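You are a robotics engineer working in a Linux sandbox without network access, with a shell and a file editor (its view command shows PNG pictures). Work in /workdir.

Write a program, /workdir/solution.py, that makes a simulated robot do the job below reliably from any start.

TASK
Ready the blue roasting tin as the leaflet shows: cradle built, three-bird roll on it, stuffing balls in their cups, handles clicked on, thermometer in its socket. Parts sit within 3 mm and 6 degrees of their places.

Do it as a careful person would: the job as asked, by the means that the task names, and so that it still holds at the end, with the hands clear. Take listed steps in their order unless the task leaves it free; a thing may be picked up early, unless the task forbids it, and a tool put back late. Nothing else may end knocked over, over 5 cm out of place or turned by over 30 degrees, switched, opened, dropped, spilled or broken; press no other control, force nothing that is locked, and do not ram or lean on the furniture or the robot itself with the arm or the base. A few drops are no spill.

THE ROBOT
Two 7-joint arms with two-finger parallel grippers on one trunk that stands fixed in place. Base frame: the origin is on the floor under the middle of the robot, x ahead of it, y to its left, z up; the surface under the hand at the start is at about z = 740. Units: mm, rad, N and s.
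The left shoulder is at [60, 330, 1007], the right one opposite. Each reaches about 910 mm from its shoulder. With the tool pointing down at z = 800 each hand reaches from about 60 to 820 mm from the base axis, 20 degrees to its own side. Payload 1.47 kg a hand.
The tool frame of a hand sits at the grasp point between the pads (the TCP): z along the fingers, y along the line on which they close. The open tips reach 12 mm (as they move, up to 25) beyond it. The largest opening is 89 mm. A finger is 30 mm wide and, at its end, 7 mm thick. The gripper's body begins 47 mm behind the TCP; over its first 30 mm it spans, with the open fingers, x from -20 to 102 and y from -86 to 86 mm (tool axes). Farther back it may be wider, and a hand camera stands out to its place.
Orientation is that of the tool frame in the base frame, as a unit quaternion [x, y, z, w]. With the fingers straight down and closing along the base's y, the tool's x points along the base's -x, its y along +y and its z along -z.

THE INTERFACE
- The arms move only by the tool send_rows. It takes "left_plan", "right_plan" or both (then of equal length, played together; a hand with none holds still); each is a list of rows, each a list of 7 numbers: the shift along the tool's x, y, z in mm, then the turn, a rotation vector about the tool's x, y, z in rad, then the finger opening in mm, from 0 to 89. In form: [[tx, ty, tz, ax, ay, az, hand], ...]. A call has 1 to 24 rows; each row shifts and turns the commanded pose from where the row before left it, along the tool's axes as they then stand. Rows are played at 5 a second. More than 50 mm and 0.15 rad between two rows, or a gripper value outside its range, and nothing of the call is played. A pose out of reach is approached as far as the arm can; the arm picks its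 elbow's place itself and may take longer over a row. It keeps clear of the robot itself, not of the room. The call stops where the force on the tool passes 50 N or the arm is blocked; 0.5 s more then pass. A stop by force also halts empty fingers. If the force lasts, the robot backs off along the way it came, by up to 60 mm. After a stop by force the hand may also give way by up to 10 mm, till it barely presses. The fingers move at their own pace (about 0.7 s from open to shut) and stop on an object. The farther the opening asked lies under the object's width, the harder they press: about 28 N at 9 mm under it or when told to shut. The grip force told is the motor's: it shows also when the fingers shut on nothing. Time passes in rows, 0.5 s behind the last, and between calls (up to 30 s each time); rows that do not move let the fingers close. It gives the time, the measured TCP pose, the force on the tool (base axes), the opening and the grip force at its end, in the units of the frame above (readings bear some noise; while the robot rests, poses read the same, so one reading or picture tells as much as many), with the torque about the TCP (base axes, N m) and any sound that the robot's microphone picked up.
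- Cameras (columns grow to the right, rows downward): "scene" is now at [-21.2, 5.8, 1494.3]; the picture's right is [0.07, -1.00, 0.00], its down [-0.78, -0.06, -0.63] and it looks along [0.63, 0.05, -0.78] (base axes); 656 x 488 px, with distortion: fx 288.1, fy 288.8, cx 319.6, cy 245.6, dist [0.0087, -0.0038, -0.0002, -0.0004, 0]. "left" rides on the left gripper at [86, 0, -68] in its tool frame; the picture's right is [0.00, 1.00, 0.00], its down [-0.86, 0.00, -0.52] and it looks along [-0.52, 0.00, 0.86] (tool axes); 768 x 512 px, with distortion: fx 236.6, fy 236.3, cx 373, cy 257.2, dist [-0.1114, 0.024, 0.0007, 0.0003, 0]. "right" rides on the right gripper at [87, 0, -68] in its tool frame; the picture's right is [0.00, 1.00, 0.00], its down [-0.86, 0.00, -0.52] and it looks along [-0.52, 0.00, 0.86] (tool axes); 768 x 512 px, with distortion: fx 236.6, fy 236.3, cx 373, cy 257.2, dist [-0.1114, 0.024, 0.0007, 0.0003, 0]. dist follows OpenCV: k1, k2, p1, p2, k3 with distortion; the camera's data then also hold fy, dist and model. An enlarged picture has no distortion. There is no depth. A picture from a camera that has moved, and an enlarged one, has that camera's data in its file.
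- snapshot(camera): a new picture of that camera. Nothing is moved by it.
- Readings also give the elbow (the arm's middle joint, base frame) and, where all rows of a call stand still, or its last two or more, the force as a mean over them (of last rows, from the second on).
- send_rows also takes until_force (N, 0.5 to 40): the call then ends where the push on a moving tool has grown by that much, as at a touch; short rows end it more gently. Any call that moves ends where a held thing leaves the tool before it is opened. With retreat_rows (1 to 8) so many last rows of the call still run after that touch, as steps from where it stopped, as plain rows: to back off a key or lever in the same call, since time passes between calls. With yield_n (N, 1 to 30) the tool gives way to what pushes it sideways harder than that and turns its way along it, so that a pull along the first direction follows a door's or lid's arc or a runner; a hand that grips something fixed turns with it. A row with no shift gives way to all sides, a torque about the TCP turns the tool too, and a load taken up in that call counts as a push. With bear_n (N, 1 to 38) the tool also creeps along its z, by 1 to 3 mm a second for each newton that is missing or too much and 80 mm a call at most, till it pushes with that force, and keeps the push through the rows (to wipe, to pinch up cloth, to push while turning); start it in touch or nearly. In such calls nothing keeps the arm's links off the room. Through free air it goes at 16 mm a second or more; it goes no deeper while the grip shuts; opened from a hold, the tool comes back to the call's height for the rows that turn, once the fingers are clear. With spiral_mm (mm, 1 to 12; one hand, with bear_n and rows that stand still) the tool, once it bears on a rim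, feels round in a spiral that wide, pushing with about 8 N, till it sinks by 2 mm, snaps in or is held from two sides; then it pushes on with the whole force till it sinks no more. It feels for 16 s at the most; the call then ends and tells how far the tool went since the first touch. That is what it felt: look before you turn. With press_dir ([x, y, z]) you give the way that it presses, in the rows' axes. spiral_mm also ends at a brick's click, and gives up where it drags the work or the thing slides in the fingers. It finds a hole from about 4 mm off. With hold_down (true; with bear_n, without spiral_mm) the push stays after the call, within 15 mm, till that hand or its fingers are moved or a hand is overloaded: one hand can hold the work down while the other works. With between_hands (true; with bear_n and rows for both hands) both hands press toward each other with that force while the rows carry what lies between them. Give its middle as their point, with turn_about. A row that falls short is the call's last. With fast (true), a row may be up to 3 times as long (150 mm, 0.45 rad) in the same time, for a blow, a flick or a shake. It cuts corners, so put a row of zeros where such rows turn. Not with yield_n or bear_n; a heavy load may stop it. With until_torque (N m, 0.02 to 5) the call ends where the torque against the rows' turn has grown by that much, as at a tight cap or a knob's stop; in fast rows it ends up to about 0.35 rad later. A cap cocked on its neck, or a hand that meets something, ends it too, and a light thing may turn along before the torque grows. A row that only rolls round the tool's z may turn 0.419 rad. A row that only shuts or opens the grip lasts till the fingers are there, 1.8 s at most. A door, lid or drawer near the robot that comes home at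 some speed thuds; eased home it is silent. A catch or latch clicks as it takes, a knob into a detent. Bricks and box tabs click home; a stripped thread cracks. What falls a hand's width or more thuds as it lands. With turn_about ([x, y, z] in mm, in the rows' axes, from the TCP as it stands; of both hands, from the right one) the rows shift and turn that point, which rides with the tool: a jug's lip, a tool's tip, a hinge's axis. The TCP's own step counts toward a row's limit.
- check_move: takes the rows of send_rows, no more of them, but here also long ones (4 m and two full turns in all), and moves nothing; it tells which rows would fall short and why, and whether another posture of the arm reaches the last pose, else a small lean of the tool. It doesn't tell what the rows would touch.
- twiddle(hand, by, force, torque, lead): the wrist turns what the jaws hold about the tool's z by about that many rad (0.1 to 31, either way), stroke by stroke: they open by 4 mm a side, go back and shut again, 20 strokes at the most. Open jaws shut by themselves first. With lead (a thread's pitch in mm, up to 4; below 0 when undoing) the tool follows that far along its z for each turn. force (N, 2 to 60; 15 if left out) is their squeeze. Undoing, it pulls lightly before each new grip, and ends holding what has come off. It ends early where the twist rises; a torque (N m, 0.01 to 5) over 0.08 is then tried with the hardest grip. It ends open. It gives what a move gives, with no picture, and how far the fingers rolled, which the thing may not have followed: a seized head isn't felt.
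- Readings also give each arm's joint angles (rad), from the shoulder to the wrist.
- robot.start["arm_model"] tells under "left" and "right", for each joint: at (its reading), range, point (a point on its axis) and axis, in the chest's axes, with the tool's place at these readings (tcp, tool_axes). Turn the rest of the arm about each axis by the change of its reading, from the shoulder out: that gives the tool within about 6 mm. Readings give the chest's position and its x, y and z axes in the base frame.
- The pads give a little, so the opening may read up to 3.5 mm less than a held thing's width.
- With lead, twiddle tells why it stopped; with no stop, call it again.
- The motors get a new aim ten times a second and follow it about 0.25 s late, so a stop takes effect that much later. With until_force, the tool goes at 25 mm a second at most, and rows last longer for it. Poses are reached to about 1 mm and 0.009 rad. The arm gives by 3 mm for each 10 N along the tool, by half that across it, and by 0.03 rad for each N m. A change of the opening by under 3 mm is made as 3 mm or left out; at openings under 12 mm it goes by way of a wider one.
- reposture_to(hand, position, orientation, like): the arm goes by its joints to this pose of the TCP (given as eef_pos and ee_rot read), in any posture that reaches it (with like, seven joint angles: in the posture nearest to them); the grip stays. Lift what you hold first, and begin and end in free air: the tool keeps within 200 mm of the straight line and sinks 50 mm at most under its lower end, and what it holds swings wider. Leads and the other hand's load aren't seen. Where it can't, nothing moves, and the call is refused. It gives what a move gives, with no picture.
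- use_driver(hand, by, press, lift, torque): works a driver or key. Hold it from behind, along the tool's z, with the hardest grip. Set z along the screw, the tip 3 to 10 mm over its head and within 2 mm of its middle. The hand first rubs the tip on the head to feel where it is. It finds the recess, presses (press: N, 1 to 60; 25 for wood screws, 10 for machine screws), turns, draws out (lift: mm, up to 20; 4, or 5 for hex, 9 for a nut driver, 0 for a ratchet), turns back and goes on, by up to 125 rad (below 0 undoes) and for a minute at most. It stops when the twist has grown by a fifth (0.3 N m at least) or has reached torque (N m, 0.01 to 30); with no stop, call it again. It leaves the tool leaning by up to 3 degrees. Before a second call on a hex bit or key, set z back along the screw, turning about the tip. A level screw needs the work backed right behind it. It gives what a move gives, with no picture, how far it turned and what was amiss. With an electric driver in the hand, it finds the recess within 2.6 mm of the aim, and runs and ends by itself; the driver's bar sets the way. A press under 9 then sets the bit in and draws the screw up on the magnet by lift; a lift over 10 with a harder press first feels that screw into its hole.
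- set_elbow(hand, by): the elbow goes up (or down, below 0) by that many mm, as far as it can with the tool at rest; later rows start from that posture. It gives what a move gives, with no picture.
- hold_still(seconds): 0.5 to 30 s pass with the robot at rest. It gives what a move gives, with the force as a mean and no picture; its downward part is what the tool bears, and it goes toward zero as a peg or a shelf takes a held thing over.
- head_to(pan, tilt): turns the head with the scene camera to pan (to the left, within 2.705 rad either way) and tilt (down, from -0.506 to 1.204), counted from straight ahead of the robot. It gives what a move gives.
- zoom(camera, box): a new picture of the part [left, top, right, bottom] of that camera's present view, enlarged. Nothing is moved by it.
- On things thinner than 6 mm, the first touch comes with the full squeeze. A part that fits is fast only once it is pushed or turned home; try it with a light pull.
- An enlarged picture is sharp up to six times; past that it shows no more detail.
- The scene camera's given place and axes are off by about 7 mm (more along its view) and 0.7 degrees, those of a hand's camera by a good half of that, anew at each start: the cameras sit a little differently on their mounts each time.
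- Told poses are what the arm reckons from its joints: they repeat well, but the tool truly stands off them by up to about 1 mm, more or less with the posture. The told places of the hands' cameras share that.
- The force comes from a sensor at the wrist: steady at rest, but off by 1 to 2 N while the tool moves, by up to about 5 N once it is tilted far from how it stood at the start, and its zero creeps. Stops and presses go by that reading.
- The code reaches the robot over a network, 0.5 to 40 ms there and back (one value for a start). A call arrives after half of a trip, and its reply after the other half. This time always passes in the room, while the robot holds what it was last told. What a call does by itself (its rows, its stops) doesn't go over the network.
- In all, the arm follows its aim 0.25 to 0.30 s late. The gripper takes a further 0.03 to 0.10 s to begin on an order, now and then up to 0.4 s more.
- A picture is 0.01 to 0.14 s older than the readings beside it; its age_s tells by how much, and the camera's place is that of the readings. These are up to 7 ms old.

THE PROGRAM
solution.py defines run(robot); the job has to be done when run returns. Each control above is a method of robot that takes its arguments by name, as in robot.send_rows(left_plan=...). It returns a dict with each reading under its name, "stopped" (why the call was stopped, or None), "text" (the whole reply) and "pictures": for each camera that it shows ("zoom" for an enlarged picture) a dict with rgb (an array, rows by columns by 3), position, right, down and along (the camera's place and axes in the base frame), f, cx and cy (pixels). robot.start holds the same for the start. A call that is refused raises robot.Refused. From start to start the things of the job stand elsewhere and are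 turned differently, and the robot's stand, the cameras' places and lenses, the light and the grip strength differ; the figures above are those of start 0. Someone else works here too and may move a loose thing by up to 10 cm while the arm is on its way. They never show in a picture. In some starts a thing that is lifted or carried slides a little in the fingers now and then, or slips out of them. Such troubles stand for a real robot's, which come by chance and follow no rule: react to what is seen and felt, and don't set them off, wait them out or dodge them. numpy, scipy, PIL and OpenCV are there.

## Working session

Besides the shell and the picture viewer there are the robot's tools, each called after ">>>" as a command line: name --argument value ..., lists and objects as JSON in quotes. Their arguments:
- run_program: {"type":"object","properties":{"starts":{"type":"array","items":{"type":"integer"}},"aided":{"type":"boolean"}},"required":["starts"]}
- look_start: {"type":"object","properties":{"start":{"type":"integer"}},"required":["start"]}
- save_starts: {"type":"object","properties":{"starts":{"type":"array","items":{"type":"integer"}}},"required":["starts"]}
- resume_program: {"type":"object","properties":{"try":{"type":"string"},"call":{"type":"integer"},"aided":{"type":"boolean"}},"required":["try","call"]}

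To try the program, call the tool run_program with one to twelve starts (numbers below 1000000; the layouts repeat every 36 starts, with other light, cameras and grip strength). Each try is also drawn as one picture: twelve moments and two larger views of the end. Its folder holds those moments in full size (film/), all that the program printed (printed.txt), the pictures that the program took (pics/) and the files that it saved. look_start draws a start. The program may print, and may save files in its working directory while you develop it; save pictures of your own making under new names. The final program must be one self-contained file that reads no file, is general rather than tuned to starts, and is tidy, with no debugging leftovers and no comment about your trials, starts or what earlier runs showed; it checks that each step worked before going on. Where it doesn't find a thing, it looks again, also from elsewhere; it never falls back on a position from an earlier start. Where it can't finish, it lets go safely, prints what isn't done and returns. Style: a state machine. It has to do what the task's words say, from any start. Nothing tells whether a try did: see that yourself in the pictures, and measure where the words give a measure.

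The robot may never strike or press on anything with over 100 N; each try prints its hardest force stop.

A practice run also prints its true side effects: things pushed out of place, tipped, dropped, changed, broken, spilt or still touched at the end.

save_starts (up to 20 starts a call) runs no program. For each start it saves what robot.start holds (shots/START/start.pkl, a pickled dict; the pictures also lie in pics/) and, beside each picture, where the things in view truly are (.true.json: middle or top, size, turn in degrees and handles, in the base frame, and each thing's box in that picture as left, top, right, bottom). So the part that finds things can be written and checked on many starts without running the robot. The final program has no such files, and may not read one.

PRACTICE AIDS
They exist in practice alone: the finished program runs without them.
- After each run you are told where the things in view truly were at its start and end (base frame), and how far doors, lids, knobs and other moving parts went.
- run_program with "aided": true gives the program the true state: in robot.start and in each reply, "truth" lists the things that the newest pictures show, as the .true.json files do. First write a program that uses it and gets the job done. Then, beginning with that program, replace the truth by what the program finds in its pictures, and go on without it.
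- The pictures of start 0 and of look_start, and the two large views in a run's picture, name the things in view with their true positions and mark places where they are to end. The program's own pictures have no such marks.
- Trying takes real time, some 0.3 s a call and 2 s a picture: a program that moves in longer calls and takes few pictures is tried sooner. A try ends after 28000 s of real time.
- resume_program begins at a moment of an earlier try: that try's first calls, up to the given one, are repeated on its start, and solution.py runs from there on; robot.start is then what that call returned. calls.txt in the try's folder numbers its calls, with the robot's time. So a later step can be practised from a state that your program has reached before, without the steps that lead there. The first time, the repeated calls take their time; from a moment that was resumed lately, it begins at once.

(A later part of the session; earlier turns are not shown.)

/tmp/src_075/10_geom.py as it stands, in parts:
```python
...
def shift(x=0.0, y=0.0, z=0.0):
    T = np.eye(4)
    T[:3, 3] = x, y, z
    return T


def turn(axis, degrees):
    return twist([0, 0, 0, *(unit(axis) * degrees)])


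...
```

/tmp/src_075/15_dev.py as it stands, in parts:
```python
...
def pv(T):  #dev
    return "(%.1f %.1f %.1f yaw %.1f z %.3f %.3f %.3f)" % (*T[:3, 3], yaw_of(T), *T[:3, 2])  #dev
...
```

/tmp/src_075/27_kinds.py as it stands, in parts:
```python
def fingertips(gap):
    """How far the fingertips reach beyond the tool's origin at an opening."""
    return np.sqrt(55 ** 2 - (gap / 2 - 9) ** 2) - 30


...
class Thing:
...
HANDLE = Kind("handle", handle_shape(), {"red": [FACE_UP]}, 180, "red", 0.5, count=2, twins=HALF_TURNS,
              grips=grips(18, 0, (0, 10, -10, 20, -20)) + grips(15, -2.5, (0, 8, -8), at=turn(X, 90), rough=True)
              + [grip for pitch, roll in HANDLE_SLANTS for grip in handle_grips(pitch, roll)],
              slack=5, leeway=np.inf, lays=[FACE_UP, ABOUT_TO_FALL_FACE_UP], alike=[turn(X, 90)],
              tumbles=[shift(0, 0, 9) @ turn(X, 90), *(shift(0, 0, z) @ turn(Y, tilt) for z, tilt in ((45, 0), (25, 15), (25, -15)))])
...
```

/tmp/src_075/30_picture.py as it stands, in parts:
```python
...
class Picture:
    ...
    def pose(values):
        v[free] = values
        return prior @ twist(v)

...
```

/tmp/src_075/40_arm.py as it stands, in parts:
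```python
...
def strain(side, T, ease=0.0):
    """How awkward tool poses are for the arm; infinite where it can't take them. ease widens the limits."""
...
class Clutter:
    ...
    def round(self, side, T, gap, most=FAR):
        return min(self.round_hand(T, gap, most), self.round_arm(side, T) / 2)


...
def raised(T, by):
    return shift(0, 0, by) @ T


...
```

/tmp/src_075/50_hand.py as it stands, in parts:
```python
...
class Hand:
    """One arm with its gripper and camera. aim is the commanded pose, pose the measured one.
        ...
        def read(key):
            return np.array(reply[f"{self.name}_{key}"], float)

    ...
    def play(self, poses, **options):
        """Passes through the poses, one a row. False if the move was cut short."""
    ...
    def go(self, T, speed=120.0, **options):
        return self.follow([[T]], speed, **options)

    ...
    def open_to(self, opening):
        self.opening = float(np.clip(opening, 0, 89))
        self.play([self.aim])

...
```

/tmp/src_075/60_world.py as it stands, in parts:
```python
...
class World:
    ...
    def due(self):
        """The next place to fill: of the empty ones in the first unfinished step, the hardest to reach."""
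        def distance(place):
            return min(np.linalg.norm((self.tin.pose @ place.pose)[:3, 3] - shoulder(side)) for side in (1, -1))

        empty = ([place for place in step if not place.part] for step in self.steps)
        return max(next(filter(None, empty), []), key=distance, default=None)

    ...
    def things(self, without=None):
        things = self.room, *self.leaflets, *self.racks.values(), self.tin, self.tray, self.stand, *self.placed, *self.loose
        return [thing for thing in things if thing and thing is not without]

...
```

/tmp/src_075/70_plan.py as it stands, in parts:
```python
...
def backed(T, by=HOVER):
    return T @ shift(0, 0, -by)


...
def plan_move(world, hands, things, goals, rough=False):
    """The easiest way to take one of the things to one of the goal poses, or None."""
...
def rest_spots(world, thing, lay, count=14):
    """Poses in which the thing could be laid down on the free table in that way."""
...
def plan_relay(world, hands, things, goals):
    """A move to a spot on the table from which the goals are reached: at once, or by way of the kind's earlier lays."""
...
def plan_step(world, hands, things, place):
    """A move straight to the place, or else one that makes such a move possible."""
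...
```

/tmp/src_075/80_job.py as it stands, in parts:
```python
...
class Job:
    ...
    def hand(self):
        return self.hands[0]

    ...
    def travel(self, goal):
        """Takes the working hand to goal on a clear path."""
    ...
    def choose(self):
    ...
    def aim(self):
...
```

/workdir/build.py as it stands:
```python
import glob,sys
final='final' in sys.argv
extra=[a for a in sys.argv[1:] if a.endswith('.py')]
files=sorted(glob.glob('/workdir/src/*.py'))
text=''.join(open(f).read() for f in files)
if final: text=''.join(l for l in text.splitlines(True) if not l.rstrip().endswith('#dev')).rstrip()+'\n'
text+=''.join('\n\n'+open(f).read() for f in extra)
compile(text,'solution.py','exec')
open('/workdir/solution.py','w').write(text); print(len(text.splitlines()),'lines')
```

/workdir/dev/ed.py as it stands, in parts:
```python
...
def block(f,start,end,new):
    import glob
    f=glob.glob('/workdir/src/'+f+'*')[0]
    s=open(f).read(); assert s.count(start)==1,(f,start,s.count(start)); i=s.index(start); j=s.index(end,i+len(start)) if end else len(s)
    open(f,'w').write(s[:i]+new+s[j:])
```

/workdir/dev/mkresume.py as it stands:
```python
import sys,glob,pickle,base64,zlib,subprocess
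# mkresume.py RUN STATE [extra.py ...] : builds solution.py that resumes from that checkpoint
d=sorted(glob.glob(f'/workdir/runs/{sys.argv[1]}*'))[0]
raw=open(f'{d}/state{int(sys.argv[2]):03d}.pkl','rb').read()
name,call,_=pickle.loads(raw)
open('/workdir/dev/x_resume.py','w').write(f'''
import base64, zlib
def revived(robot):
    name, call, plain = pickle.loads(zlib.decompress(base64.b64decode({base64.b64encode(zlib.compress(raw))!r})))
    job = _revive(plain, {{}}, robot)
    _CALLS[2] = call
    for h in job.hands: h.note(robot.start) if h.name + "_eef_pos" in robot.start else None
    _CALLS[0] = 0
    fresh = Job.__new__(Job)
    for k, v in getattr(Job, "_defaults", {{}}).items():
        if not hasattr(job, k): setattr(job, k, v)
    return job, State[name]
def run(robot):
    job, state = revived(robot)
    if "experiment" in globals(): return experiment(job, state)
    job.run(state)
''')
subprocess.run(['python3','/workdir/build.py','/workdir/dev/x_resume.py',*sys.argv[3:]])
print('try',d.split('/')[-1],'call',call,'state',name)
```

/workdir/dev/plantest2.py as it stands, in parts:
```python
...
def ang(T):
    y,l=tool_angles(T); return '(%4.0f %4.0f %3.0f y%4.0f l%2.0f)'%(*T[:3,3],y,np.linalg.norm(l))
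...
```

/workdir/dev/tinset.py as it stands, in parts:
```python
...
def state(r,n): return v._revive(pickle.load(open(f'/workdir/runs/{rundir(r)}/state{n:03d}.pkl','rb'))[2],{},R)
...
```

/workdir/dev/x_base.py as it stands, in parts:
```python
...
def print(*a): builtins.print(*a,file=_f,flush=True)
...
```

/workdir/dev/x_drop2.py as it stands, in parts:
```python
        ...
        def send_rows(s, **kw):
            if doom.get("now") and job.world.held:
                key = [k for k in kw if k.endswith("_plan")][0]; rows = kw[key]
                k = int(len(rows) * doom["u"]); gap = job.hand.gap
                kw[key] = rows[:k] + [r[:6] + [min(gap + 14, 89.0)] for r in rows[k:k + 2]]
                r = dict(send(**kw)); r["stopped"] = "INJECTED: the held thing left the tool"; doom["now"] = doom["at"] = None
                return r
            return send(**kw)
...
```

```bash
cd /workdir && cat > /tmp/e1.py <<'EOF'
import sys; sys.path.insert(0,'/workdir/dev')
from ed import *
block('70','def plan_relay','@functools.cache\ndef hooks','''def plan_relay(world, hands, things, goals):
    """A move to a spot on the table from which the goals are reached: at once, or by way of the kind's earlier lays.

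    The spots that best suit the move onward are tried first, then those that best suit the move there."""
    kind, twins = things[0].kind, np.array(things[0].kind.twins)
    for remove, lay in enumerate(kind.lays):
        stops, reached = [Thing(kind, T) for T in rest_spots(world, things[0], lay)], []
        for onward_first in [True] * 4 + [False] * 3:
            if not (stops and len(goals)):
                break
            if onward_first:
                onward = plan_move(world, world.hands, stops, goals, rough=remove > 0)
                move = onward and plan_move(world, hands, things, onward.thing.pose @ twins, rough=True)
                stop = onward and onward.thing
            else:
                move = plan_move(world, hands, things, np.concatenate([stop.pose @ twins for stop in stops]), rough=True)
                stop = move and min(stops, key=lambda stop: np.abs(stop.pose @ twins - move.stopover[0]).max((1, 2)).min())
                onward = move and plan_move(world, world.hands, [stop], goals, rough=remove > 0)
            if move and onward:
                return move
            if not stop:
                break
            reached += list(stop.pose @ twins) if onward else []
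            stops.remove(stop)
        goals = reached
    return None


''')
EOF
cat dev/ed.py; python3 /tmp/e1.py; sed -n '/^def plan_relay/,/^def hooks/p' src/70_plan.py | tail -8; python3 build.py
cat > dev/t146b.py <<'EOF'
import sys; sys.path.insert(0,'/workdir/dev')
from plantest2 import *
for n in (94,96,98):
    j=state('075_start146',n); w=j.world; t0=time.time()
    m=plan_step(w,j.hands,[t for t in w.loose if t.kind is HANDLE],w.due())
    print(m.hand.name,bool(m.grip),ang(m.pick),ang(m.put),m.stopover and pv(m.stopover[0]),round(time.time()-t0,1))
EOF
python3 dev/t146b.py
```

```text
def sub(f,a,b,n=1):
    f='/workdir/src/'+f if not f.startswith('/') else f
    import glob
    f=glob.glob(f+'*')[0]
    s=open(f).read(); assert s.count(a)>=1,(f,a)
    assert n!=1 or s.count(a)==1,('ambiguous',f,a)
    open(f,'w').write(s.replace(a,b))
def block(f,start,end,new):
    import glob
    f=glob.glob('/workdir/src/'+f+'*')[0]
    s=open(f).read(); assert s.count(start)==1,(f,start,s.count(start)); i=s.index(start); j=s.index(end,i+len(start)) if end else len(s)
    open(f,'w').write(s[:i]+new+s[j:])
            reached += list(stop.pose @ twins) if onward else []
            stops.remove(stop)
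        goals = reached
    return None


@functools.cache
def hooks():
2551 lines
left True ( 347  273 776 y-111 l 1) ( 358  129 771 y  60 l50) (340.0 140.0 753.0 yaw 60.0 z -0.557 0.321 0.766) 8.6
left True ( 316  197 779 y-111 l 0) ( 358  129 771 y  60 l50) (340.0 140.0 753.0 yaw 60.0 z -0.557 0.321 0.766) 8.9
left True ( 380  154 778 y-109 l 1) ( 358  129 771 y  60 l50) (340.0 140.0 753.0 yaw 60.0 z -0.557 0.321 0.766) 7.6
```

```bash
cd /workdir && cat > dev/e_sweep.py <<'EOF'
def experiment(job, state):
    job.choose(); job.aim()
    h, thing, move = job.hand, job.move.thing, job.move
    h.opening = move.opening
    job.travel(backed(move.pick)); h.go(backed(move.pick, 32))
    base = backed(move.pick, 11)
    centre = base @ shift(0, 0, fingertips(46.5))
    out = open("trials.txt", "w"); last = 0
    for tilt, depth, target in PLAN:
        pick = centre @ turn(X, tilt) @ shift(0, 0, depth - fingertips(46.5))
        if strain(h.side, pick) > 30: print("skip", tilt, file=out); continue
        if tilt != last: h.go(backed(h.aim, 30)); h.go(backed(pick, 30)); last = tilt
        h.go(pick, 40); F0, z0 = h.force, h.pose[2, 3]
        t0 = TIME[0]; h.open_to(target); dt = TIME[0] - t0; rows = [(h.gap, h.squeeze, *(h.force - F0), h.pose[2, 3] - z0)]; ev = bool(h.stopped)
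        for _ in range(2):
            h.play([h.aim]); rows.append((h.gap, h.squeeze, *(h.force - F0), h.pose[2, 3] - z0)); ev |= bool(h.stopped)
        rows = np.array(rows)
        low = h.aim; ok = h.go(raised(low, 12), 60); up = (h.gap, h.squeeze, round(h.force[2] - F0[2], 1), ok); h.go(raised(low, -1), 40)
        print("t", tilt, "d", depth, "to", target, "dt %.1f" % dt, "first", rows[0].round(1), "mean", rows[1:].mean(0).round(1), "up", *up, "EVENT" * ev, file=out, flush=True)
        h.open_to(70.5)
        if ev: break
    h.go(backed(h.aim, 60))
TIME = [0]; _note = Hand.note
def note(self, reply): TIME[0] = reply["t"]; _note(self, reply)
Hand.note = note
exec(open("/workdir/dev/plan.txt").read()) if False else None
EOF
python3 - <<'EOF'
p='/workdir/dev/e_sweep.py'; s=open(p).read().replace('exec(open("/workdir/dev/plan.txt").read()) if False else None\n','')
s+='PLAN = [(t, d, 45) for t in (20, -20, 28, -28, 12, -12) for d in (9, 8, 10, 8.5, 9.5, 7.5)] + [(0, 9, 45)] * 8\n'
open(p,'w').write(s)
EOF
python3 dev/mkresume.py 075_start178 43 dev/e_sweep.py
```

```text
2597 lines
try 075_start178 call 317 state CHOOSE
```

>>> resume_program --try "075_start178" --call 317

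```text
start 178: the program ran to its end; ended at 571 s after 20 calls; force stops 0; side effects: roast roll broken; picture: runs/079_start178/film.png
truly, at the start (base frame, mm): blue roasting tin middle [516.0, 86.0, 758.0], turned 4.0 degrees; cradle frame middle [474.0, 315.0, 791.0], turned -97.0 degrees; cradle frame middle [468.0, 268.0, 791.0], turned -97.0 degrees; cradle rod middle [652.0, 427.0, 759.0], turned -93.0 degrees; cradle rod middle [684.0, 426.0, 759.0], turned -93.0 degrees; cradle rod middle [716.0, 424.0, 759.0], turned -93.0 degrees; cradle rod middle [747.0, 423.0, 759.0], turned -93.0 degrees; cradle rod middle [779.0, 421.0, 759.0], turned -93.0 degrees; three-bird roll middle [679.0, -190.0, 772.0], turned -90.0 degrees; stuffing ball middle [407.0, -133.0, 755.0], turned 46.0 degrees; stuffing ball middle [419.0, -244.0, 755.0], turned -66.0 degrees; stuffing ball middle [715.0, 186.0, 755.0], turned -132.0 degrees; stuffing ball middle [597.0, -235.0, 759.0], turned 19.0 degrees; stuffing ball middle [850.0, -158.0, 755.0], turned 98.0 degrees; stuffing ball middle [713.0, 60.0, 755.0], turned -75.0 degrees; stuffing ball middle [827.0, -230.0, 755.0], turned -82.0 degrees
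truly, at the end (base frame, mm): blue roasting tin middle [516.0, 86.0, 758.0], turned 4.0 degrees; cradle frame middle [422.0, 80.0, 787.0], turned -176.0 degrees; cradle frame middle [611.0, 93.0, 787.0], turned -176.0 degrees; cradle rod middle [515.0, 107.0, 780.0], turned -177.0 degrees; cradle rod middle [519.0, 45.0, 786.0], turned -176.0 degrees; cradle rod middle [517.0, 86.0, 770.0], turned -176.0 degrees; cradle rod middle [518.0, 65.0, 780.0], turned -176.0 degrees; cradle rod middle [513.0, 128.0, 786.0], turned -176.0 degrees; three-bird roll middle [677.0, -190.0, 770.0], turned -90.0 degrees; stuffing ball middle [407.0, -133.0, 755.0], turned 46.0 degrees; stuffing ball middle [419.0, -244.0, 755.0], turned -66.0 degrees; stuffing ball middle [715.0, 186.0, 755.0], turned -132.0 degrees; stuffing ball middle [597.0, -235.0, 759.0], turned 19.0 degrees; stuffing ball middle [850.0, -158.0, 755.0], turned 98.0 degrees; stuffing ball middle [713.0, 60.0, 755.0], turned -75.0 degrees; stuffing ball middle [827.0, -230.0, 755.0], turned -82.0 degrees
```

```bash
cd /workdir && cat runs/079*/trials.txt
```

```text
skip 20
skip 20
skip 20
skip 20
skip 20
skip 20
t -20 d 9 to 45 dt 1.0 first [45.7  9.6 -0.2 -0.3  2.5  1. ] mean [46.2  6.1 -0.4 -0.2  0.1 -0.3] up 47.2 0.3 0.5 False EVENT
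```

```bash
cd /workdir && sed -i 's/^PLAN = .*/PLAN = [(0, 9, 42.5)] * 8/' dev/e_sweep.py && python3 dev/mkresume.py 075_start178 43 dev/e_sweep.py; grep -n -A8 "def squashed_roll_shape" src/25_parts.py
```

```text
2597 lines
try 075_start178 call 317 state CHOOSE
81:def squashed_roll_shape():
82-    s, section = Shape(3.0), np.diag([1, 0.85, 1.0, 1]) @ ALONG_X
83-    for x, radius in ((-77.5, 22.3), (-55, 28.3), (-27.5, 28.3), (0, 28.3), (27.5, 28.3), (55, 28.3), (77.5, 22.3)):
84-        s.circle(radius, x, section)
85-    a = np.radians(np.arange(12) * 30)
86-    return s.prism(np.c_[24 * np.cos(a), 28 * np.sin(a)], -70, 70, ALONG_X)
87-
88-
89-def tray_shape():
```

>>> resume_program --try "075_start178" --call 317

```text
start 178: the program ran to its end; ended at 576 s after 25 calls; force stops 0; side effects: roast roll broken; picture: runs/080_start178/film.png
truly, at the start (base frame, mm): blue roasting tin middle [516.0, 86.0, 758.0], turned 4.0 degrees; cradle frame middle [474.0, 315.0, 791.0], turned -97.0 degrees; cradle frame middle [468.0, 268.0, 791.0], turned -97.0 degrees; cradle rod middle [652.0, 427.0, 759.0], turned -93.0 degrees; cradle rod middle [684.0, 426.0, 759.0], turned -93.0 degrees; cradle rod middle [716.0, 424.0, 759.0], turned -93.0 degrees; cradle rod middle [747.0, 423.0, 759.0], turned -93.0 degrees; cradle rod middle [779.0, 421.0, 759.0], turned -93.0 degrees; three-bird roll middle [679.0, -190.0, 772.0], turned -90.0 degrees; stuffing ball middle [407.0, -133.0, 755.0], turned 46.0 degrees; stuffing ball middle [419.0, -244.0, 755.0], turned -66.0 degrees; stuffing ball middle [715.0, 186.0, 755.0], turned -132.0 degrees; stuffing ball middle [597.0, -235.0, 759.0], turned 19.0 degrees; stuffing ball middle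 [850.0, -158.0, 755.0], turned 98.0 degrees; stuffing ball middle [713.0, 60.0, 755.0], turned -75.0 degrees; stuffing ball middle [827.0, -230.0, 755.0], turned -82.0 degrees
truly, at the end (base frame, mm): blue roasting tin middle [516.0, 86.0, 758.0], turned 4.0 degrees; cradle frame middle [422.0, 80.0, 787.0], turned -176.0 degrees; cradle frame middle [611.0, 93.0, 787.0], turned -176.0 degrees; cradle rod middle [515.0, 107.0, 780.0], turned -177.0 degrees; cradle rod middle [519.0, 45.0, 786.0], turned -176.0 degrees; cradle rod middle [517.0, 86.0, 770.0], turned -176.0 degrees; cradle rod middle [518.0, 65.0, 780.0], turned -176.0 degrees; cradle rod middle [513.0, 128.0, 786.0], turned -176.0 degrees; three-bird roll middle [680.0, -190.0, 772.0], turned -90.0 degrees; stuffing ball middle [407.0, -133.0, 755.0], turned 46.0 degrees; stuffing ball middle [419.0, -244.0, 755.0], turned -66.0 degrees; stuffing ball middle [715.0, 186.0, 755.0], turned -132.0 degrees; stuffing ball middle [597.0, -235.0, 759.0], turned 19.0 degrees; stuffing ball middle [850.0, -158.0, 755.0], turned 98.0 degrees; stuffing ball middle [713.0, 60.0, 755.0], turned -75.0 degrees; stuffing ball middle [827.0, -230.0, 755.0], turned -82.0 degrees
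```

```bash
cd /workdir && cat runs/080*/trials.txt
```

```text
t 0 d 9 to 42.5 dt 1.6 first [45.4  8.4  0.6  0.1  3.3  1.6] mean [43.6  6.6  0.4  0.   3.2  1.6] up 43.6 6.0 -3.9 True 
t 0 d 9 to 42.5 dt 1.4 first [42.8  9.  -0.6 -0.4  2.4  0.9] mean [48.2  4.1  0.5  0.  -0.  -0.8] up 41.0 3.0 -4.3 True EVENT
```

```bash
cd /workdir && ls runs/076_start178 | grep -v state | head -20; tail -3 runs/076_start178/printed.txt; grep -v "play\|zoom" runs/080_start178/log.txt | tail -16 | sed -e 's/ e \[[^]]*\]//' -e 's/ q \[[^]]*\]//' | cut -c1-230
```

```text
calls.txt
film
film.png
log.txt
pics
printed.txt
solution.py
trials.txt
    r t 557.0 [ 679.31 -188.51  817.35] F [0.  0.2 0.1] M [-0.04 -0.02  0.01] gap 69.8 0.1  
    r t 558.6 [ 678.51 -188.81  787.05] F [-0.1  0.3  0. ] M [-0.04 -0.04  0.01] gap 69.8 0.1  
    r t 560.2 [ 679.71 -188.52  788.65] F [0.5 0.4 3.3] M [-0.09 -0.01  0.02] gap 45.4 8.4  
    r t 561.0 [ 679.61 -188.52  788.65] F [0.4 0.2 3.2] M [-0.05 -0.07  0.03] gap 43.6 6.3  
    r t 561.8 [ 679.61 -188.52  788.65] F [0.3 0.4 3.2] M [-0.12 -0.09  0.02] gap 43.6 6.9  
    r t 563.0 [ 679.32 -188.81  799.05] F [ 0.2  0.1 -3.9] M [-0.01  0.    0.01] gap 43.6 6.0  
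    r t 564.2 [ 679.51 -188.51  788.65] F [-0.3 -0.2  1.4] M [-0.03 -0.02  0.  ] gap 43.6 7.1  
    r t 566.2 [ 679.31 -188.51  788.75] F [-0.1  0.1  0.2] M [-0.02 -0.04  0.01] gap 70.6 0.0  
    r t 567.2 [ 679.21 -188.71  784.65] F [-0.2  0.1  0.1] M [-0.02 -0.05  0.01] gap 70.6 0.1  
    r t 568.6 [ 679.61 -188.51  785.55] F [-0.8 -0.3  2.5] M [ 0.04 -0.03  0.09] gap 42.8 9.0  
    r t 569.6 [ 678.91 -188.91  783.75] F [0.8 0.  0.1] M [ 0.14 -0.04 -0.02] gap 44.6 8.2 stopped in row 1 (right hand): the held thing left the tool; the commanded pose is now the measured one 
    r t 570.7 [ 678.92 -188.91  783.95] F [-0.2  0.2  0. ] M [-0.03 -0.06  0.01] gap 51.8 0.1 stopped in row 1 (right hand): the held thing left the tool; the commanded pose is now the measured one 
    r t 571.9 [ 678.92 -188.91  794.45] F [-0.3  0.4 -4.2] M [-0.06 -0.07  0.  ] gap 41.0 3.0  
    r t 573.1 [ 679.81 -188.71  785.55] F [0.1 0.1 2.2] M [-0.01 -0.03  0.02] gap 41.8 3.8  
    r t 574.3 [ 678.91 -188.51  783.95] F [0.  0.1 0.1] M [-0.02 -0.01  0.01] gap 70.6 0.1  
    r t 576.3 [ 679.11 -188.31  844.35] F [0.1 0.1 0.1] M [-0.02 -0.01  0.01] gap 70.6 0.1  
```

```bash
cd /workdir && cat > dev/e_base.py <<'EOF'
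def experiment(job, state):
    job.choose(); job.aim()
    h, thing, move = job.hand, job.move.thing, job.move
    h.opening = move.opening
    job.travel(backed(move.pick)); h.go(backed(move.pick, 32))
    centre = backed(move.pick, 11) @ shift(0, 0, fingertips(46.5))
    out = open("trials.txt", "w"); rng = np.random.default_rng(int(time.time()))
    for n in range(COUNT):
        V = dict(tilt=0, pitch=0, depth=9.5, along=0, yaw=0, side=0, start=70.5, rows=None, target=45); V.update(VARIANT)
        pick = centre @ shift(V["along"], V["side"] * (-1) ** n, 0) @ turn(Z, V["yaw"] * (-1) ** n) @ turn(Y, V["pitch"]) @ turn(X, V["tilt"]) @ shift(0, 0, V["depth"] + rng.normal(0, .4) - fingertips(46.5))
        if strain(h.side, pick) > 30: print("skip", file=out); break
        if n == 0: h.go(backed(pick, 30))
        h.go(pick, 40)
        if V["start"] != 70.5: h.open_to(V["start"])
        F0, z0, t0 = h.force, h.pose[2, 3], TIME[0]
        if V["rows"]:
            h.opening = float(V["rows"][-1][0])
            h.note(job.robot.send_rows(**{h.name + "_plan": [[0, y, -r, 0, 0, 0, g] for g, r, y in V["rows"]]}))
            h.aim = h.aim @ shift(0, sum(r[2] for r in V["rows"]), -sum(r[1] for r in V["rows"])) if not h.stopped else h.pose
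        else:
            h.open_to(V["target"])
        rd = lambda: "%.1f/%.1f%s" % (h.gap, h.squeeze, "!" if h.stopped else "")
        res = ["dt%.1f" % (TIME[0] - t0), rd()]; ev = bool(h.stopped)
        for _ in range(2):
            h.play([h.aim]); res.append(rd()); ev |= bool(h.stopped)
        ok = h.go(raised(h.aim, 10), 60); res += ["up", rd(), "%.1f" % (h.force[2] - F0[2])]; ev |= not ok or h.squeeze < 3.8; h.go(raised(pick, -.5), 40)
        print(*res, "EVENT" * int(ev), file=out, flush=True)
        h.open_to(70.5 + V["side"])
        if ev: break
    h.go(backed(h.aim, 60))
TIME = [0]; _note = Hand.note
def note(self, reply): TIME[0] = reply["t"]; _note(self, reply)
Hand.note = note
COUNT = 10
EOF
cat > dev/var.sh <<'EOF'
#!/bin/bash
cd /workdir; f=$(ls -d runs/*_start178 | tail -1); cat $f/trials.txt 2>/dev/null
[ -n "$1" ] && { cp dev/e_base.py /tmp/e_var.py; echo "VARIANT = dict($1)" >> /tmp/e_var.py; python3 dev/mkresume.py 075_start178 43 /tmp/e_var.py >/dev/null; echo "--- next: $1"; }
true
EOF
chmod +x dev/var.sh; dev/var.sh "start=61" | tail -1
```

```text
--- next: start=61
```

>>> resume_program --try "075_start178" --call 317

```text
start 178: the program ran to its end; ended at 569 s after 20 calls; force stops 0; side effects: roast roll broken; picture: runs/081_start178/film.png
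truly, at the start (base frame, mm): blue roasting tin middle [516.0, 86.0, 758.0], turned 4.0 degrees; cradle frame middle [474.0, 315.0, 791.0], turned -97.0 degrees; cradle frame middle [468.0, 268.0, 791.0], turned -97.0 degrees; cradle rod middle [652.0, 427.0, 759.0], turned -93.0 degrees; cradle rod middle [684.0, 426.0, 759.0], turned -93.0 degrees; cradle rod middle [716.0, 424.0, 759.0], turned -93.0 degrees; cradle rod middle [747.0, 423.0, 759.0], turned -93.0 degrees; cradle rod middle [779.0, 421.0, 759.0], turned -93.0 degrees; three-bird roll middle [679.0, -190.0, 772.0], turned -90.0 degrees; stuffing ball middle [407.0, -133.0, 755.0], turned 46.0 degrees; stuffing ball middle [419.0, -244.0, 755.0], turned -66.0 degrees; stuffing ball middle [715.0, 186.0, 755.0], turned -132.0 degrees; stuffing ball middle [597.0, -235.0, 759.0], turned 19.0 degrees; stuffing ball middle [850.0, -158.0, 755.0], turned 98.0 degrees; stuffing ball middle [713.0, 60.0, 755.0], turned -75.0 degrees; stuffing ball middle [827.0, -230.0, 755.0], turned -82.0 degrees
truly, at the end (base frame, mm): blue roasting tin middle [516.0, 86.0, 758.0], turned 4.0 degrees; cradle frame middle [422.0, 80.0, 787.0], turned -176.0 degrees; cradle frame middle [611.0, 93.0, 787.0], turned -176.0 degrees; cradle rod middle [515.0, 107.0, 780.0], turned -177.0 degrees; cradle rod middle [519.0, 45.0, 786.0], turned -176.0 degrees; cradle rod middle [517.0, 86.0, 770.0], turned -176.0 degrees; cradle rod middle [518.0, 65.0, 780.0], turned -176.0 degrees; cradle rod middle [513.0, 128.0, 786.0], turned -176.0 degrees; three-bird roll middle [680.0, -190.0, 772.0], turned -90.0 degrees; stuffing ball middle [407.0, -133.0, 755.0], turned 46.0 degrees; stuffing ball middle [419.0, -244.0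, 755.0], turned -66.0 degrees; stuffing ball middle [715.0, 186.0, 755.0], turned -132.0 degrees; stuffing ball middle [597.0, -235.0, 759.0], turned 19.0 degrees; stuffing ball middle [850.0, -158.0, 755.0], turned 98.0 degrees; stuffing ball middle [713.0, 60.0, 755.0], turned -75.0 degrees; stuffing ball middle [827.0, -230.0, 755.0], turned -82.0 degrees
```

```bash
/workdir/dev/var.sh "pitch=25, depth=8"
```

```text
dt1.0 44.6/10.0 46.8/8.2! 47.2/4.1! up 44.6/2.6 -4.0 EVENT
--- next: pitch=25, depth=8
```

>>> resume_program --try "075_start178" --call 317

```text
start 178: the program ran to its end; ended at 571 s after 19 calls; force stops 0; side effects: roast roll broken; picture: runs/082_start178/film.png
truly, at the start (base frame, mm): blue roasting tin middle [516.0, 86.0, 758.0], turned 4.0 degrees; cradle frame middle [474.0, 315.0, 791.0], turned -97.0 degrees; cradle frame middle [468.0, 268.0, 791.0], turned -97.0 degrees; cradle rod middle [652.0, 427.0, 759.0], turned -93.0 degrees; cradle rod middle [684.0, 426.0, 759.0], turned -93.0 degrees; cradle rod middle [716.0, 424.0, 759.0], turned -93.0 degrees; cradle rod middle [747.0, 423.0, 759.0], turned -93.0 degrees; cradle rod middle [779.0, 421.0, 759.0], turned -93.0 degrees; three-bird roll middle [679.0, -190.0, 772.0], turned -90.0 degrees; stuffing ball middle [407.0, -133.0, 755.0], turned 46.0 degrees; stuffing ball middle [419.0, -244.0, 755.0], turned -66.0 degrees; stuffing ball middle [715.0, 186.0, 755.0], turned -132.0 degrees; stuffing ball middle [597.0, -235.0, 759.0], turned 19.0 degrees; stuffing ball middle [850.0, -158.0, 755.0], turned 98.0 degrees; stuffing ball middle [713.0, 60.0, 755.0], turned -75.0 degrees; stuffing ball middle [827.0, -230.0, 755.0], turned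 -82.0 degrees
truly, at the end (base frame, mm): blue roasting tin middle [516.0, 86.0, 758.0], turned 4.0 degrees; cradle frame middle [422.0, 80.0, 787.0], turned -176.0 degrees; cradle frame middle [611.0, 93.0, 787.0], turned -176.0 degrees; cradle rod middle [515.0, 107.0, 780.0], turned -177.0 degrees; cradle rod middle [519.0, 45.0, 786.0], turned -176.0 degrees; cradle rod middle [517.0, 86.0, 770.0], turned -176.0 degrees; cradle rod middle [518.0, 65.0, 780.0], turned -176.0 degrees; cradle rod middle [513.0, 128.0, 786.0], turned -176.0 degrees; three-bird roll middle [681.0, -190.0, 772.0], turned -90.0 degrees; stuffing ball middle [407.0, -133.0, 755.0], turned 46.0 degrees; stuffing ball middle [419.0, -244.0, 755.0], turned -66.0 degrees; stuffing ball middle [715.0, 186.0, 755.0], turned -132.0 degrees; stuffing ball middle [597.0, -235.0, 759.0], turned 19.0 degrees; stuffing ball middle [850.0, -158.0, 755.0], turned 98.0 degrees; stuffing ball middle [713.0, 60.0, 755.0], turned -75.0 degrees; stuffing ball middle [827.0, -230.0, 755.0], turned -82.0 degrees
```

```bash
/workdir/dev/var.sh "depth=20"
```

```text
dt1.2 44.3/18.8 47.9/1.7! 45.7/7.1 up 47.5/7.6! 0.1 EVENT
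--- next: depth=20
```

>>> resume_program --try "075_start178" --call 317

```text
start 178: the program ran to its end; ended at 568 s after 19 calls; force stops 0; side effects: roast roll broken; picture: runs/083_start178/film.png
truly, at the start (base frame, mm): blue roasting tin middle [516.0, 86.0, 758.0], turned 4.0 degrees; cradle frame middle [474.0, 315.0, 791.0], turned -97.0 degrees; cradle frame middle [468.0, 268.0, 791.0], turned -97.0 degrees; cradle rod middle [652.0, 427.0, 759.0], turned -93.0 degrees; cradle rod middle [684.0, 426.0, 759.0], turned -93.0 degrees; cradle rod middle [716.0, 424.0, 759.0], turned -93.0 degrees; cradle rod middle [747.0, 423.0, 759.0], turned -93.0 degrees; cradle rod middle [779.0, 421.0, 759.0], turned -93.0 degrees; three-bird roll middle [679.0, -190.0, 772.0], turned -90.0 degrees; stuffing ball middle [407.0, -133.0, 755.0], turned 46.0 degrees; stuffing ball middle [419.0, -244.0, 755.0], turned -66.0 degrees; stuffing ball middle [715.0, 186.0, 755.0], turned -132.0 degrees; stuffing ball middle [597.0, -235.0, 759.0], turned 19.0 degrees; stuffing ball middle [850.0, -158.0, 755.0], turned 98.0 degrees; stuffing ball middle [713.0, 60.0, 755.0], turned -75.0 degrees; stuffing ball middle [827.0, -230.0, 755.0], turned -82.0 degrees
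truly, at the end (base frame, mm): blue roasting tin middle [516.0, 86.0, 758.0], turned 4.0 degrees; cradle frame middle [422.0, 80.0, 787.0], turned -176.0 degrees; cradle frame middle [611.0, 93.0, 787.0], turned -176.0 degrees; cradle rod middle [515.0, 107.0, 780.0], turned -177.0 degrees; cradle rod middle [519.0, 45.0, 786.0], turned -176.0 degrees; cradle rod middle [517.0, 86.0, 770.0], turned -176.0 degrees; cradle rod middle [518.0, 65.0, 780.0], turned -176.0 degrees; cradle rod middle [513.0, 128.0, 786.0], turned -176.0 degrees; three-bird roll middle [680.0, -190.0, 772.0], turned -90.0 degrees; stuffing ball middle [407.0, -133.0, 755.0], turned 46.0 degrees; stuffing ball middle [419.0, -244.0, 755.0], turned -66.0 degrees; stuffing ball middle [715.0, 186.0, 755.0], turned -132.0 degrees; stuffing ball middle [597.0, -235.0, 759.0], turned 19.0 degrees; stuffing ball middle [850.0, -158.0, 755.0], turned 98.0 degrees; stuffing ball middle [713.0, 60.0, 755.0], turned -75.0 degrees; stuffing ball middle [827.0, -230.0, 755.0], turned -82.0 degrees
```

```bash
/workdir/dev/var.sh "start=89"
```

```text
dt1.2 43.2/21.2 46.4/4.7! 44.6/2.3 up 44.6/2.5! -4.3 EVENT
--- next: start=89
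```

>>> resume_program --try "075_start178" --call 317

```text
start 178: the program ran to its end; ended at 569 s after 20 calls; force stops 0; side effects: roast roll broken; picture: runs/084_start178/film.png
truly, at the start (base frame, mm): blue roasting tin middle [516.0, 86.0, 758.0], turned 4.0 degrees; cradle frame middle [474.0, 315.0, 791.0], turned -97.0 degrees; cradle frame middle [468.0, 268.0, 791.0], turned -97.0 degrees; cradle rod middle [652.0, 427.0, 759.0], turned -93.0 degrees; cradle rod middle [684.0, 426.0, 759.0], turned -93.0 degrees; cradle rod middle [716.0, 424.0, 759.0], turned -93.0 degrees; cradle rod middle [747.0, 423.0, 759.0], turned -93.0 degrees; cradle rod middle [779.0, 421.0, 759.0], turned -93.0 degrees; three-bird roll middle [679.0, -190.0, 772.0], turned -90.0 degrees; stuffing ball middle [407.0, -133.0, 755.0], turned 46.0 degrees; stuffing ball middle [419.0, -244.0, 755.0], turned -66.0 degrees; stuffing ball middle [715.0, 186.0, 755.0], turned -132.0 degrees; stuffing ball middle [597.0, -235.0, 759.0], turned 19.0 degrees; stuffing ball middle [850.0, -158.0, 755.0], turned 98.0 degrees; stuffing ball middle [713.0, 60.0, 755.0], turned -75.0 degrees; stuffing ball middle [827.0, -230.0, 755.0], turned -82.0 degrees
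truly, at the end (base frame, mm): blue roasting tin middle [516.0, 86.0, 758.0], turned 4.0 degrees; cradle frame middle [422.0, 80.0, 787.0], turned -176.0 degrees; cradle frame middle [611.0, 93.0, 787.0], turned -176.0 degrees; cradle rod middle [515.0, 107.0, 780.0], turned -177.0 degrees; cradle rod middle [519.0, 45.0, 786.0], turned -176.0 degrees; cradle rod middle [517.0, 86.0, 770.0], turned -176.0 degrees; cradle rod middle [518.0, 65.0, 780.0], turned -176.0 degrees; cradle rod middle [513.0, 128.0, 786.0], turned -176.0 degrees; three-bird roll middle [680.0, -190.0, 772.0], turned -90.0 degrees; stuffing ball middle [407.0, -133.0, 755.0], turned 46.0 degrees; stuffing ball middle [419.0, -244.0, 755.0], turned -66.0 degrees; stuffing ball middle [715.0, 186.0, 755.0], turned -132.0 degrees; stuffing ball middle [597.0, -235.0, 759.0], turned 19.0 degrees; stuffing ball middle [850.0, -158.0, 755.0], turned 98.0 degrees; stuffing ball middle [713.0, 60.0, 755.0], turned -75.0 degrees; stuffing ball middle [827.0, -230.0, 755.0], turned -82.0 degrees
```

```bash
/workdir/dev/var.sh
```

```text
dt1.2 45.7/7.5 47.9/2.2! 48.2/2.0 up 43.9/2.8 -4.0 EVENT
```

```bash
/workdir/dev/var.sh "depth=3.5" | tail -1
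```

```text
--- next: depth=3.5
```

>>> resume_program --try "075_start178" --call 317

```text
start 178: the program ran to its end; ended at 566 s after 19 calls; force stops 0; side effects: roast roll broken; picture: runs/085_start178/film.png
truly, at the start (base frame, mm): blue roasting tin middle [516.0, 86.0, 758.0], turned 4.0 degrees; cradle frame middle [474.0, 315.0, 791.0], turned -97.0 degrees; cradle frame middle [468.0, 268.0, 791.0], turned -97.0 degrees; cradle rod middle [652.0, 427.0, 759.0], turned -93.0 degrees; cradle rod middle [684.0, 426.0, 759.0], turned -93.0 degrees; cradle rod middle [716.0, 424.0, 759.0], turned -93.0 degrees; cradle rod middle [747.0, 423.0, 759.0], turned -93.0 degrees; cradle rod middle [779.0, 421.0, 759.0], turned -93.0 degrees; three-bird roll middle [679.0, -190.0, 772.0], turned -90.0 degrees; stuffing ball middle [407.0, -133.0, 755.0], turned 46.0 degrees; stuffing ball middle [419.0, -244.0, 755.0], turned -66.0 degrees; stuffing ball middle [715.0, 186.0, 755.0], turned -132.0 degrees; stuffing ball middle [597.0, -235.0, 759.0], turned 19.0 degrees; stuffing ball middle [850.0, -158.0, 755.0], turned 98.0 degrees; stuffing ball middle [713.0, 60.0, 755.0], turned -75.0 degrees; stuffing ball middle [827.0, -230.0, 755.0], turned -82.0 degrees
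truly, at the end (base frame, mm): blue roasting tin middle [516.0, 86.0, 758.0], turned 4.0 degrees; cradle frame middle [422.0, 80.0, 787.0], turned -176.0 degrees; cradle frame middle [611.0, 93.0, 787.0], turned -176.0 degrees; cradle rod middle [515.0, 107.0, 780.0], turned -177.0 degrees; cradle rod middle [519.0, 45.0, 786.0], turned -176.0 degrees; cradle rod middle [517.0, 86.0, 770.0], turned -176.0 degrees; cradle rod middle [518.0, 65.0, 780.0], turned -176.0 degrees; cradle rod middle [513.0, 128.0, 786.0], turned -176.0 degrees; three-bird roll middle [680.0, -190.0, 772.0], turned -90.0 degrees; stuffing ball middle [407.0, -133.0, 755.0], turned 46.0 degrees; stuffing ball middle [419.0, -244.0, 755.0], turned -66.0 degrees; stuffing ball middle [715.0, 186.0, 755.0], turned -132.0 degrees; stuffing ball middle [597.0, -235.0, 759.0], turned 19.0 degrees; stuffing ball middle [850.0, -158.0, 755.0], turned 98.0 degrees; stuffing ball middle [713.0, 60.0, 755.0], turned -75.0 degrees; stuffing ball middle [827.0, -230.0, 755.0], turned -82.0 degrees
```

```bash
/workdir/dev/var.sh "yaw=12, start=76"
```

```text
dt1.1 44.3/15.9 45.7/5.8! 46.8/3.8! up 47.2/4.7! -0.1 EVENT
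--- next: yaw=12, start=76
```

>>> resume_program --try "075_start178" --call 317

```text
start 178: the program ran to its end; ended at 572 s after 20 calls; force stops 0; side effects: none; picture: runs/086_start178/film.png
truly, at the start (base frame, mm): blue roasting tin middle [516.0, 86.0, 758.0], turned 4.0 degrees; cradle frame middle [474.0, 315.0, 791.0], turned -97.0 degrees; cradle frame middle [468.0, 268.0, 791.0], turned -97.0 degrees; cradle rod middle [652.0, 427.0, 759.0], turned -93.0 degrees; cradle rod middle [684.0, 426.0, 759.0], turned -93.0 degrees; cradle rod middle [716.0, 424.0, 759.0], turned -93.0 degrees; cradle rod middle [747.0, 423.0, 759.0], turned -93.0 degrees; cradle rod middle [779.0, 421.0, 759.0], turned -93.0 degrees; three-bird roll middle [679.0, -190.0, 772.0], turned -90.0 degrees; stuffing ball middle [407.0, -133.0, 755.0], turned 46.0 degrees; stuffing ball middle [419.0, -244.0, 755.0], turned -66.0 degrees; stuffing ball middle [715.0, 186.0, 755.0], turned -132.0 degrees; stuffing ball middle [597.0, -235.0, 759.0], turned 19.0 degrees; stuffing ball middle [850.0, -158.0, 755.0], turned 98.0 degrees; stuffing ball middle [713.0, 60.0, 755.0], turned -75.0 degrees; stuffing ball middle [827.0, -230.0, 755.0], turned -82.0 degrees
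truly, at the end (base frame, mm): blue roasting tin middle [516.0, 86.0, 758.0], turned 4.0 degrees; cradle frame middle [422.0, 80.0, 787.0], turned -176.0 degrees; cradle frame middle [611.0, 93.0, 787.0], turned -176.0 degrees; cradle rod middle [515.0, 107.0, 780.0], turned -177.0 degrees; cradle rod middle [519.0, 45.0, 786.0], turned -176.0 degrees; cradle rod middle [517.0, 86.0, 770.0], turned -176.0 degrees; cradle rod middle [518.0, 65.0, 780.0], turned -176.0 degrees; cradle rod middle [513.0, 128.0, 786.0], turned -176.0 degrees; three-bird roll middle [680.0, -190.0, 772.0], turned -102.0 degrees; stuffing ball middle [407.0, -133.0, 755.0], turned 46.0 degrees; stuffing ball middle [419.0, -244.0, 755.0], turned -66.0 degrees; stuffing ball middle [715.0, 186.0, 755.0], turned -132.0 degrees; stuffing ball middle [597.0, -235.0, 759.0], turned 19.0 degrees; stuffing ball middle [850.0, -158.0, 755.0], turned 98.0 degrees; stuffing ball middle [713.0, 60.0, 755.0], turned -75.0 degrees; stuffing ball middle [827.0, -230.0, 755.0], turned -82.0 degrees
```

```bash
/workdir/dev/var.sh "tilt=-38"
```

```text
dt1.8 46.4/6.6 46.4/6.0 46.4/6.3 up 45.4/4.1! -4.0 EVENT
--- next: tilt=-38
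```

>>> resume_program --try "075_start178" --call 317

```text
start 178: the program ran to its end; ended at 558 s after 11 calls; force stops 0; side effects: none; picture: runs/087_start178/film.png
truly, at the start (base frame, mm): blue roasting tin middle [516.0, 86.0, 758.0], turned 4.0 degrees; cradle frame middle [474.0, 315.0, 791.0], turned -97.0 degrees; cradle frame middle [468.0, 268.0, 791.0], turned -97.0 degrees; cradle rod middle [652.0, 427.0, 759.0], turned -93.0 degrees; cradle rod middle [684.0, 426.0, 759.0], turned -93.0 degrees; cradle rod middle [716.0, 424.0, 759.0], turned -93.0 degrees; cradle rod middle [747.0, 423.0, 759.0], turned -93.0 degrees; cradle rod middle [779.0, 421.0, 759.0], turned -93.0 degrees; three-bird roll middle [679.0, -190.0, 772.0], turned -90.0 degrees; stuffing ball middle [407.0, -133.0, 755.0], turned 46.0 degrees; stuffing ball middle [419.0, -244.0, 755.0], turned -66.0 degrees; stuffing ball middle [715.0, 186.0, 755.0], turned -132.0 degrees; stuffing ball middle [597.0, -235.0, 759.0], turned 19.0 degrees; stuffing ball middle [850.0, -158.0, 755.0], turned 98.0 degrees; stuffing ball middle [713.0, 60.0, 755.0], turned -75.0 degrees; stuffing ball middle [827.0, -230.0, 755.0], turned -82.0 degrees
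truly, at the end (base frame, mm): blue roasting tin middle [516.0, 86.0, 758.0], turned 4.0 degrees; cradle frame middle [422.0, 80.0, 787.0], turned -176.0 degrees; cradle frame middle [611.0, 93.0, 787.0], turned -176.0 degrees; cradle rod middle [515.0, 107.0, 780.0], turned -177.0 degrees; cradle rod middle [519.0, 45.0, 786.0], turned -176.0 degrees; cradle rod middle [517.0, 86.0, 770.0], turned -176.0 degrees; cradle rod middle [518.0, 65.0, 780.0], turned -176.0 degrees; cradle rod middle [513.0, 128.0, 786.0], turned -176.0 degrees; three-bird roll middle [679.0, -190.0, 772.0], turned -90.0 degrees; stuffing ball middle [407.0, -133.0, 755.0], turned 46.0 degrees; stuffing ball middle [419.0, -244.0, 755.0], turned -66.0 degrees; stuffing ball middle [715.0, 186.0, 755.0], turned -132.0 degrees; stuffing ball middle [597.0, -235.0, 759.0], turned 19.0 degrees; stuffing ball middle [850.0, -158.0, 755.0], turned 98.0 degrees; stuffing ball middle [713.0, 60.0, 755.0], turned -75.0 degrees; stuffing ball middle [827.0, -230.0, 755.0], turned -82.0 degrees
```

```bash
/workdir/dev/var.sh "depth=13, rows=[(45,2,0),(45,5,0),(45,5,0)]"
```

```text
skip
--- next: depth=13, rows=[(45,2,0),(45,5,0),(45,5,0)]
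```

>>> resume_program --try "075_start178" --call 317

```text
start 178: the program ran to its end; ended at 568 s after 19 calls; force stops 0; side effects: roast roll broken; picture: runs/088_start178/film.png
truly, at the start (base frame, mm): blue roasting tin middle [516.0, 86.0, 758.0], turned 4.0 degrees; cradle frame middle [474.0, 315.0, 791.0], turned -97.0 degrees; cradle frame middle [468.0, 268.0, 791.0], turned -97.0 degrees; cradle rod middle [652.0, 427.0, 759.0], turned -93.0 degrees; cradle rod middle [684.0, 426.0, 759.0], turned -93.0 degrees; cradle rod middle [716.0, 424.0, 759.0], turned -93.0 degrees; cradle rod middle [747.0, 423.0, 759.0], turned -93.0 degrees; cradle rod middle [779.0, 421.0, 759.0], turned -93.0 degrees; three-bird roll middle [679.0, -190.0, 772.0], turned -90.0 degrees; stuffing ball middle [407.0, -133.0, 755.0], turned 46.0 degrees; stuffing ball middle [419.0, -244.0, 755.0], turned -66.0 degrees; stuffing ball middle [715.0, 186.0, 755.0], turned -132.0 degrees; stuffing ball middle [597.0, -235.0, 759.0], turned 19.0 degrees; stuffing ball middle [850.0, -158.0, 755.0], turned 98.0 degrees; stuffing ball middle [713.0, 60.0, 755.0], turned -75.0 degrees; stuffing ball middle [827.0, -230.0, 755.0], turned -82.0 degrees
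truly, at the end (base frame, mm): blue roasting tin middle [516.0, 86.0, 758.0], turned 4.0 degrees; cradle frame middle [422.0, 80.0, 787.0], turned -176.0 degrees; cradle frame middle [611.0, 93.0, 787.0], turned -176.0 degrees; cradle rod middle [515.0, 107.0, 780.0], turned -177.0 degrees; cradle rod middle [519.0, 45.0, 786.0], turned -176.0 degrees; cradle rod middle [517.0, 86.0, 770.0], turned -176.0 degrees; cradle rod middle [518.0, 65.0, 780.0], turned -176.0 degrees; cradle rod middle [513.0, 128.0, 786.0], turned -176.0 degrees; three-bird roll middle [681.0, -189.0, 772.0], turned -90.0 degrees; stuffing ball middle [407.0, -133.0, 755.0], turned 46.0 degrees; stuffing ball middle [419.0, -244.0, 755.0], turned -66.0 degrees; stuffing ball middle [715.0, 186.0, 755.0], turned -132.0 degrees; stuffing ball middle [597.0, -235.0, 759.0], turned 19.0 degrees; stuffing ball middle [850.0, -158.0, 755.0], turned 98.0 degrees; stuffing ball middle [713.0, 60.0, 755.0], turned -75.0 degrees; stuffing ball middle [827.0, -230.0, 755.0], turned -82.0 degrees
```

```bash
/workdir/dev/var.sh
```

```text
dt1.2 42.5/18.8 45.4/3.2! 45.4/1.7 up 43.9/0.1 1.0 EVENT
```

```bash
cd /workdir && cat dev/rollgrips.py; cat dev/strength.py
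```

```text
import glob,re,sys,numpy as np
for f in sorted(sum((glob.glob(f'/workdir/runs/{a}_*/log.txt') for a in sys.argv[1:]),[])):
    L=open(f).read().split('\n'); kind=None; i=0; st=None; rec=None
    for i,l in enumerate(L):
        m=re.match(r'move (\w+) (\w+) \((\S+) (\S+) (\S+) yaw (\S+) z (\S+) (\S+) (\S+)\)',l)
        if m: kind=m.group(2); mv=m
        if l.startswith('== '): st=l[3:]
        if kind!='roll': continue
        if l=='== GRASP': rec=[]; head='%s %s (%.0f,%.0f) lean %2.0f'%(f.split('/')[3].replace('_start','s'),mv.group(1)[0],float(mv.group(3)),float(mv.group(4)),np.degrees(np.arccos(min(1,-float(mv.group(9))))))
        m=re.search(r'F \[(.*?)\].*gap (\S+) (\S+) q \[.*?\](.*)',l)
        if m and rec is not None:
            F=np.array(m.group(1).split(),float); g=float(m.group(2))
            if st=='GRASP' and g>60: F0=F
            if g<56: rec.append('%s%.1f/%s'%(st[0],g,m.group(3))+('[%.1f %.1f]'%(np.linalg.norm((F-F0)[:2]),(F-F0)[2]) if st=='GRASP' and len(rec)==0 else '')+('!' if 'left the tool' in m.group(4) else ''))
        if l.startswith('placed roll') and rec is not None:
            z=[x for x in L[i-2:i] if 'fit roll' in x]; zz=re.search(r'\(\S+ \S+ (\S+) ',z[-1]).group(1) if z else '-'
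            print(head,' '.join(rec[:3]+rec[-1:]),'z',zz); rec=None
import glob,re,sys,numpy as np
rows=[]
for f in sorted(sum((glob.glob(f'/workdir/runs/{a}_*/log.txt') for a in sys.argv[1:]),[])):
    L=open(f).read().split('\n'); kind=None; st=None; S={}; ev=0; first=None; t0=None
    for l in L:
        m=re.match(r'move (\w+) (\w+) ',l)
        if m: kind=m.group(2)
        if l.startswith('== '): st=l[3:]
        m=re.match(r' +([lr]) t (\S+) .*gap (\S+) (\S+) q \[.*?\](.*)',l)
        if not m: continue
        side,t,g,F=m.group(1),float(m.group(2)),float(m.group(3)),float(m.group(4))
        if st=='CARRY' and F>1: S.setdefault((kind,side),[]).append((g,F))
        if kind=='roll' and st=='GRASP':
            if 'left the tool' in m.group(5): ev+=1
            if g<56 and first is None: first=(side,g,F,round(t-t0,1))
            t0=t
    def med(k): 
        return ' '.join('%s %.1f/%.1f'%(s,*np.median(S[k,s],0)) for s in 'lr' if (k,s) in S)
    if ('rod','l') in S: rows.append((np.median(S['rod','l'],0)[1],'%s ev %d %s | rod %s | handle %s | roll %s'%(f.split('/')[3].replace('_start','s'),ev,first,med('rod'),med('handle'),med('roll'))))
for _,r in sorted(rows): print(r)
```

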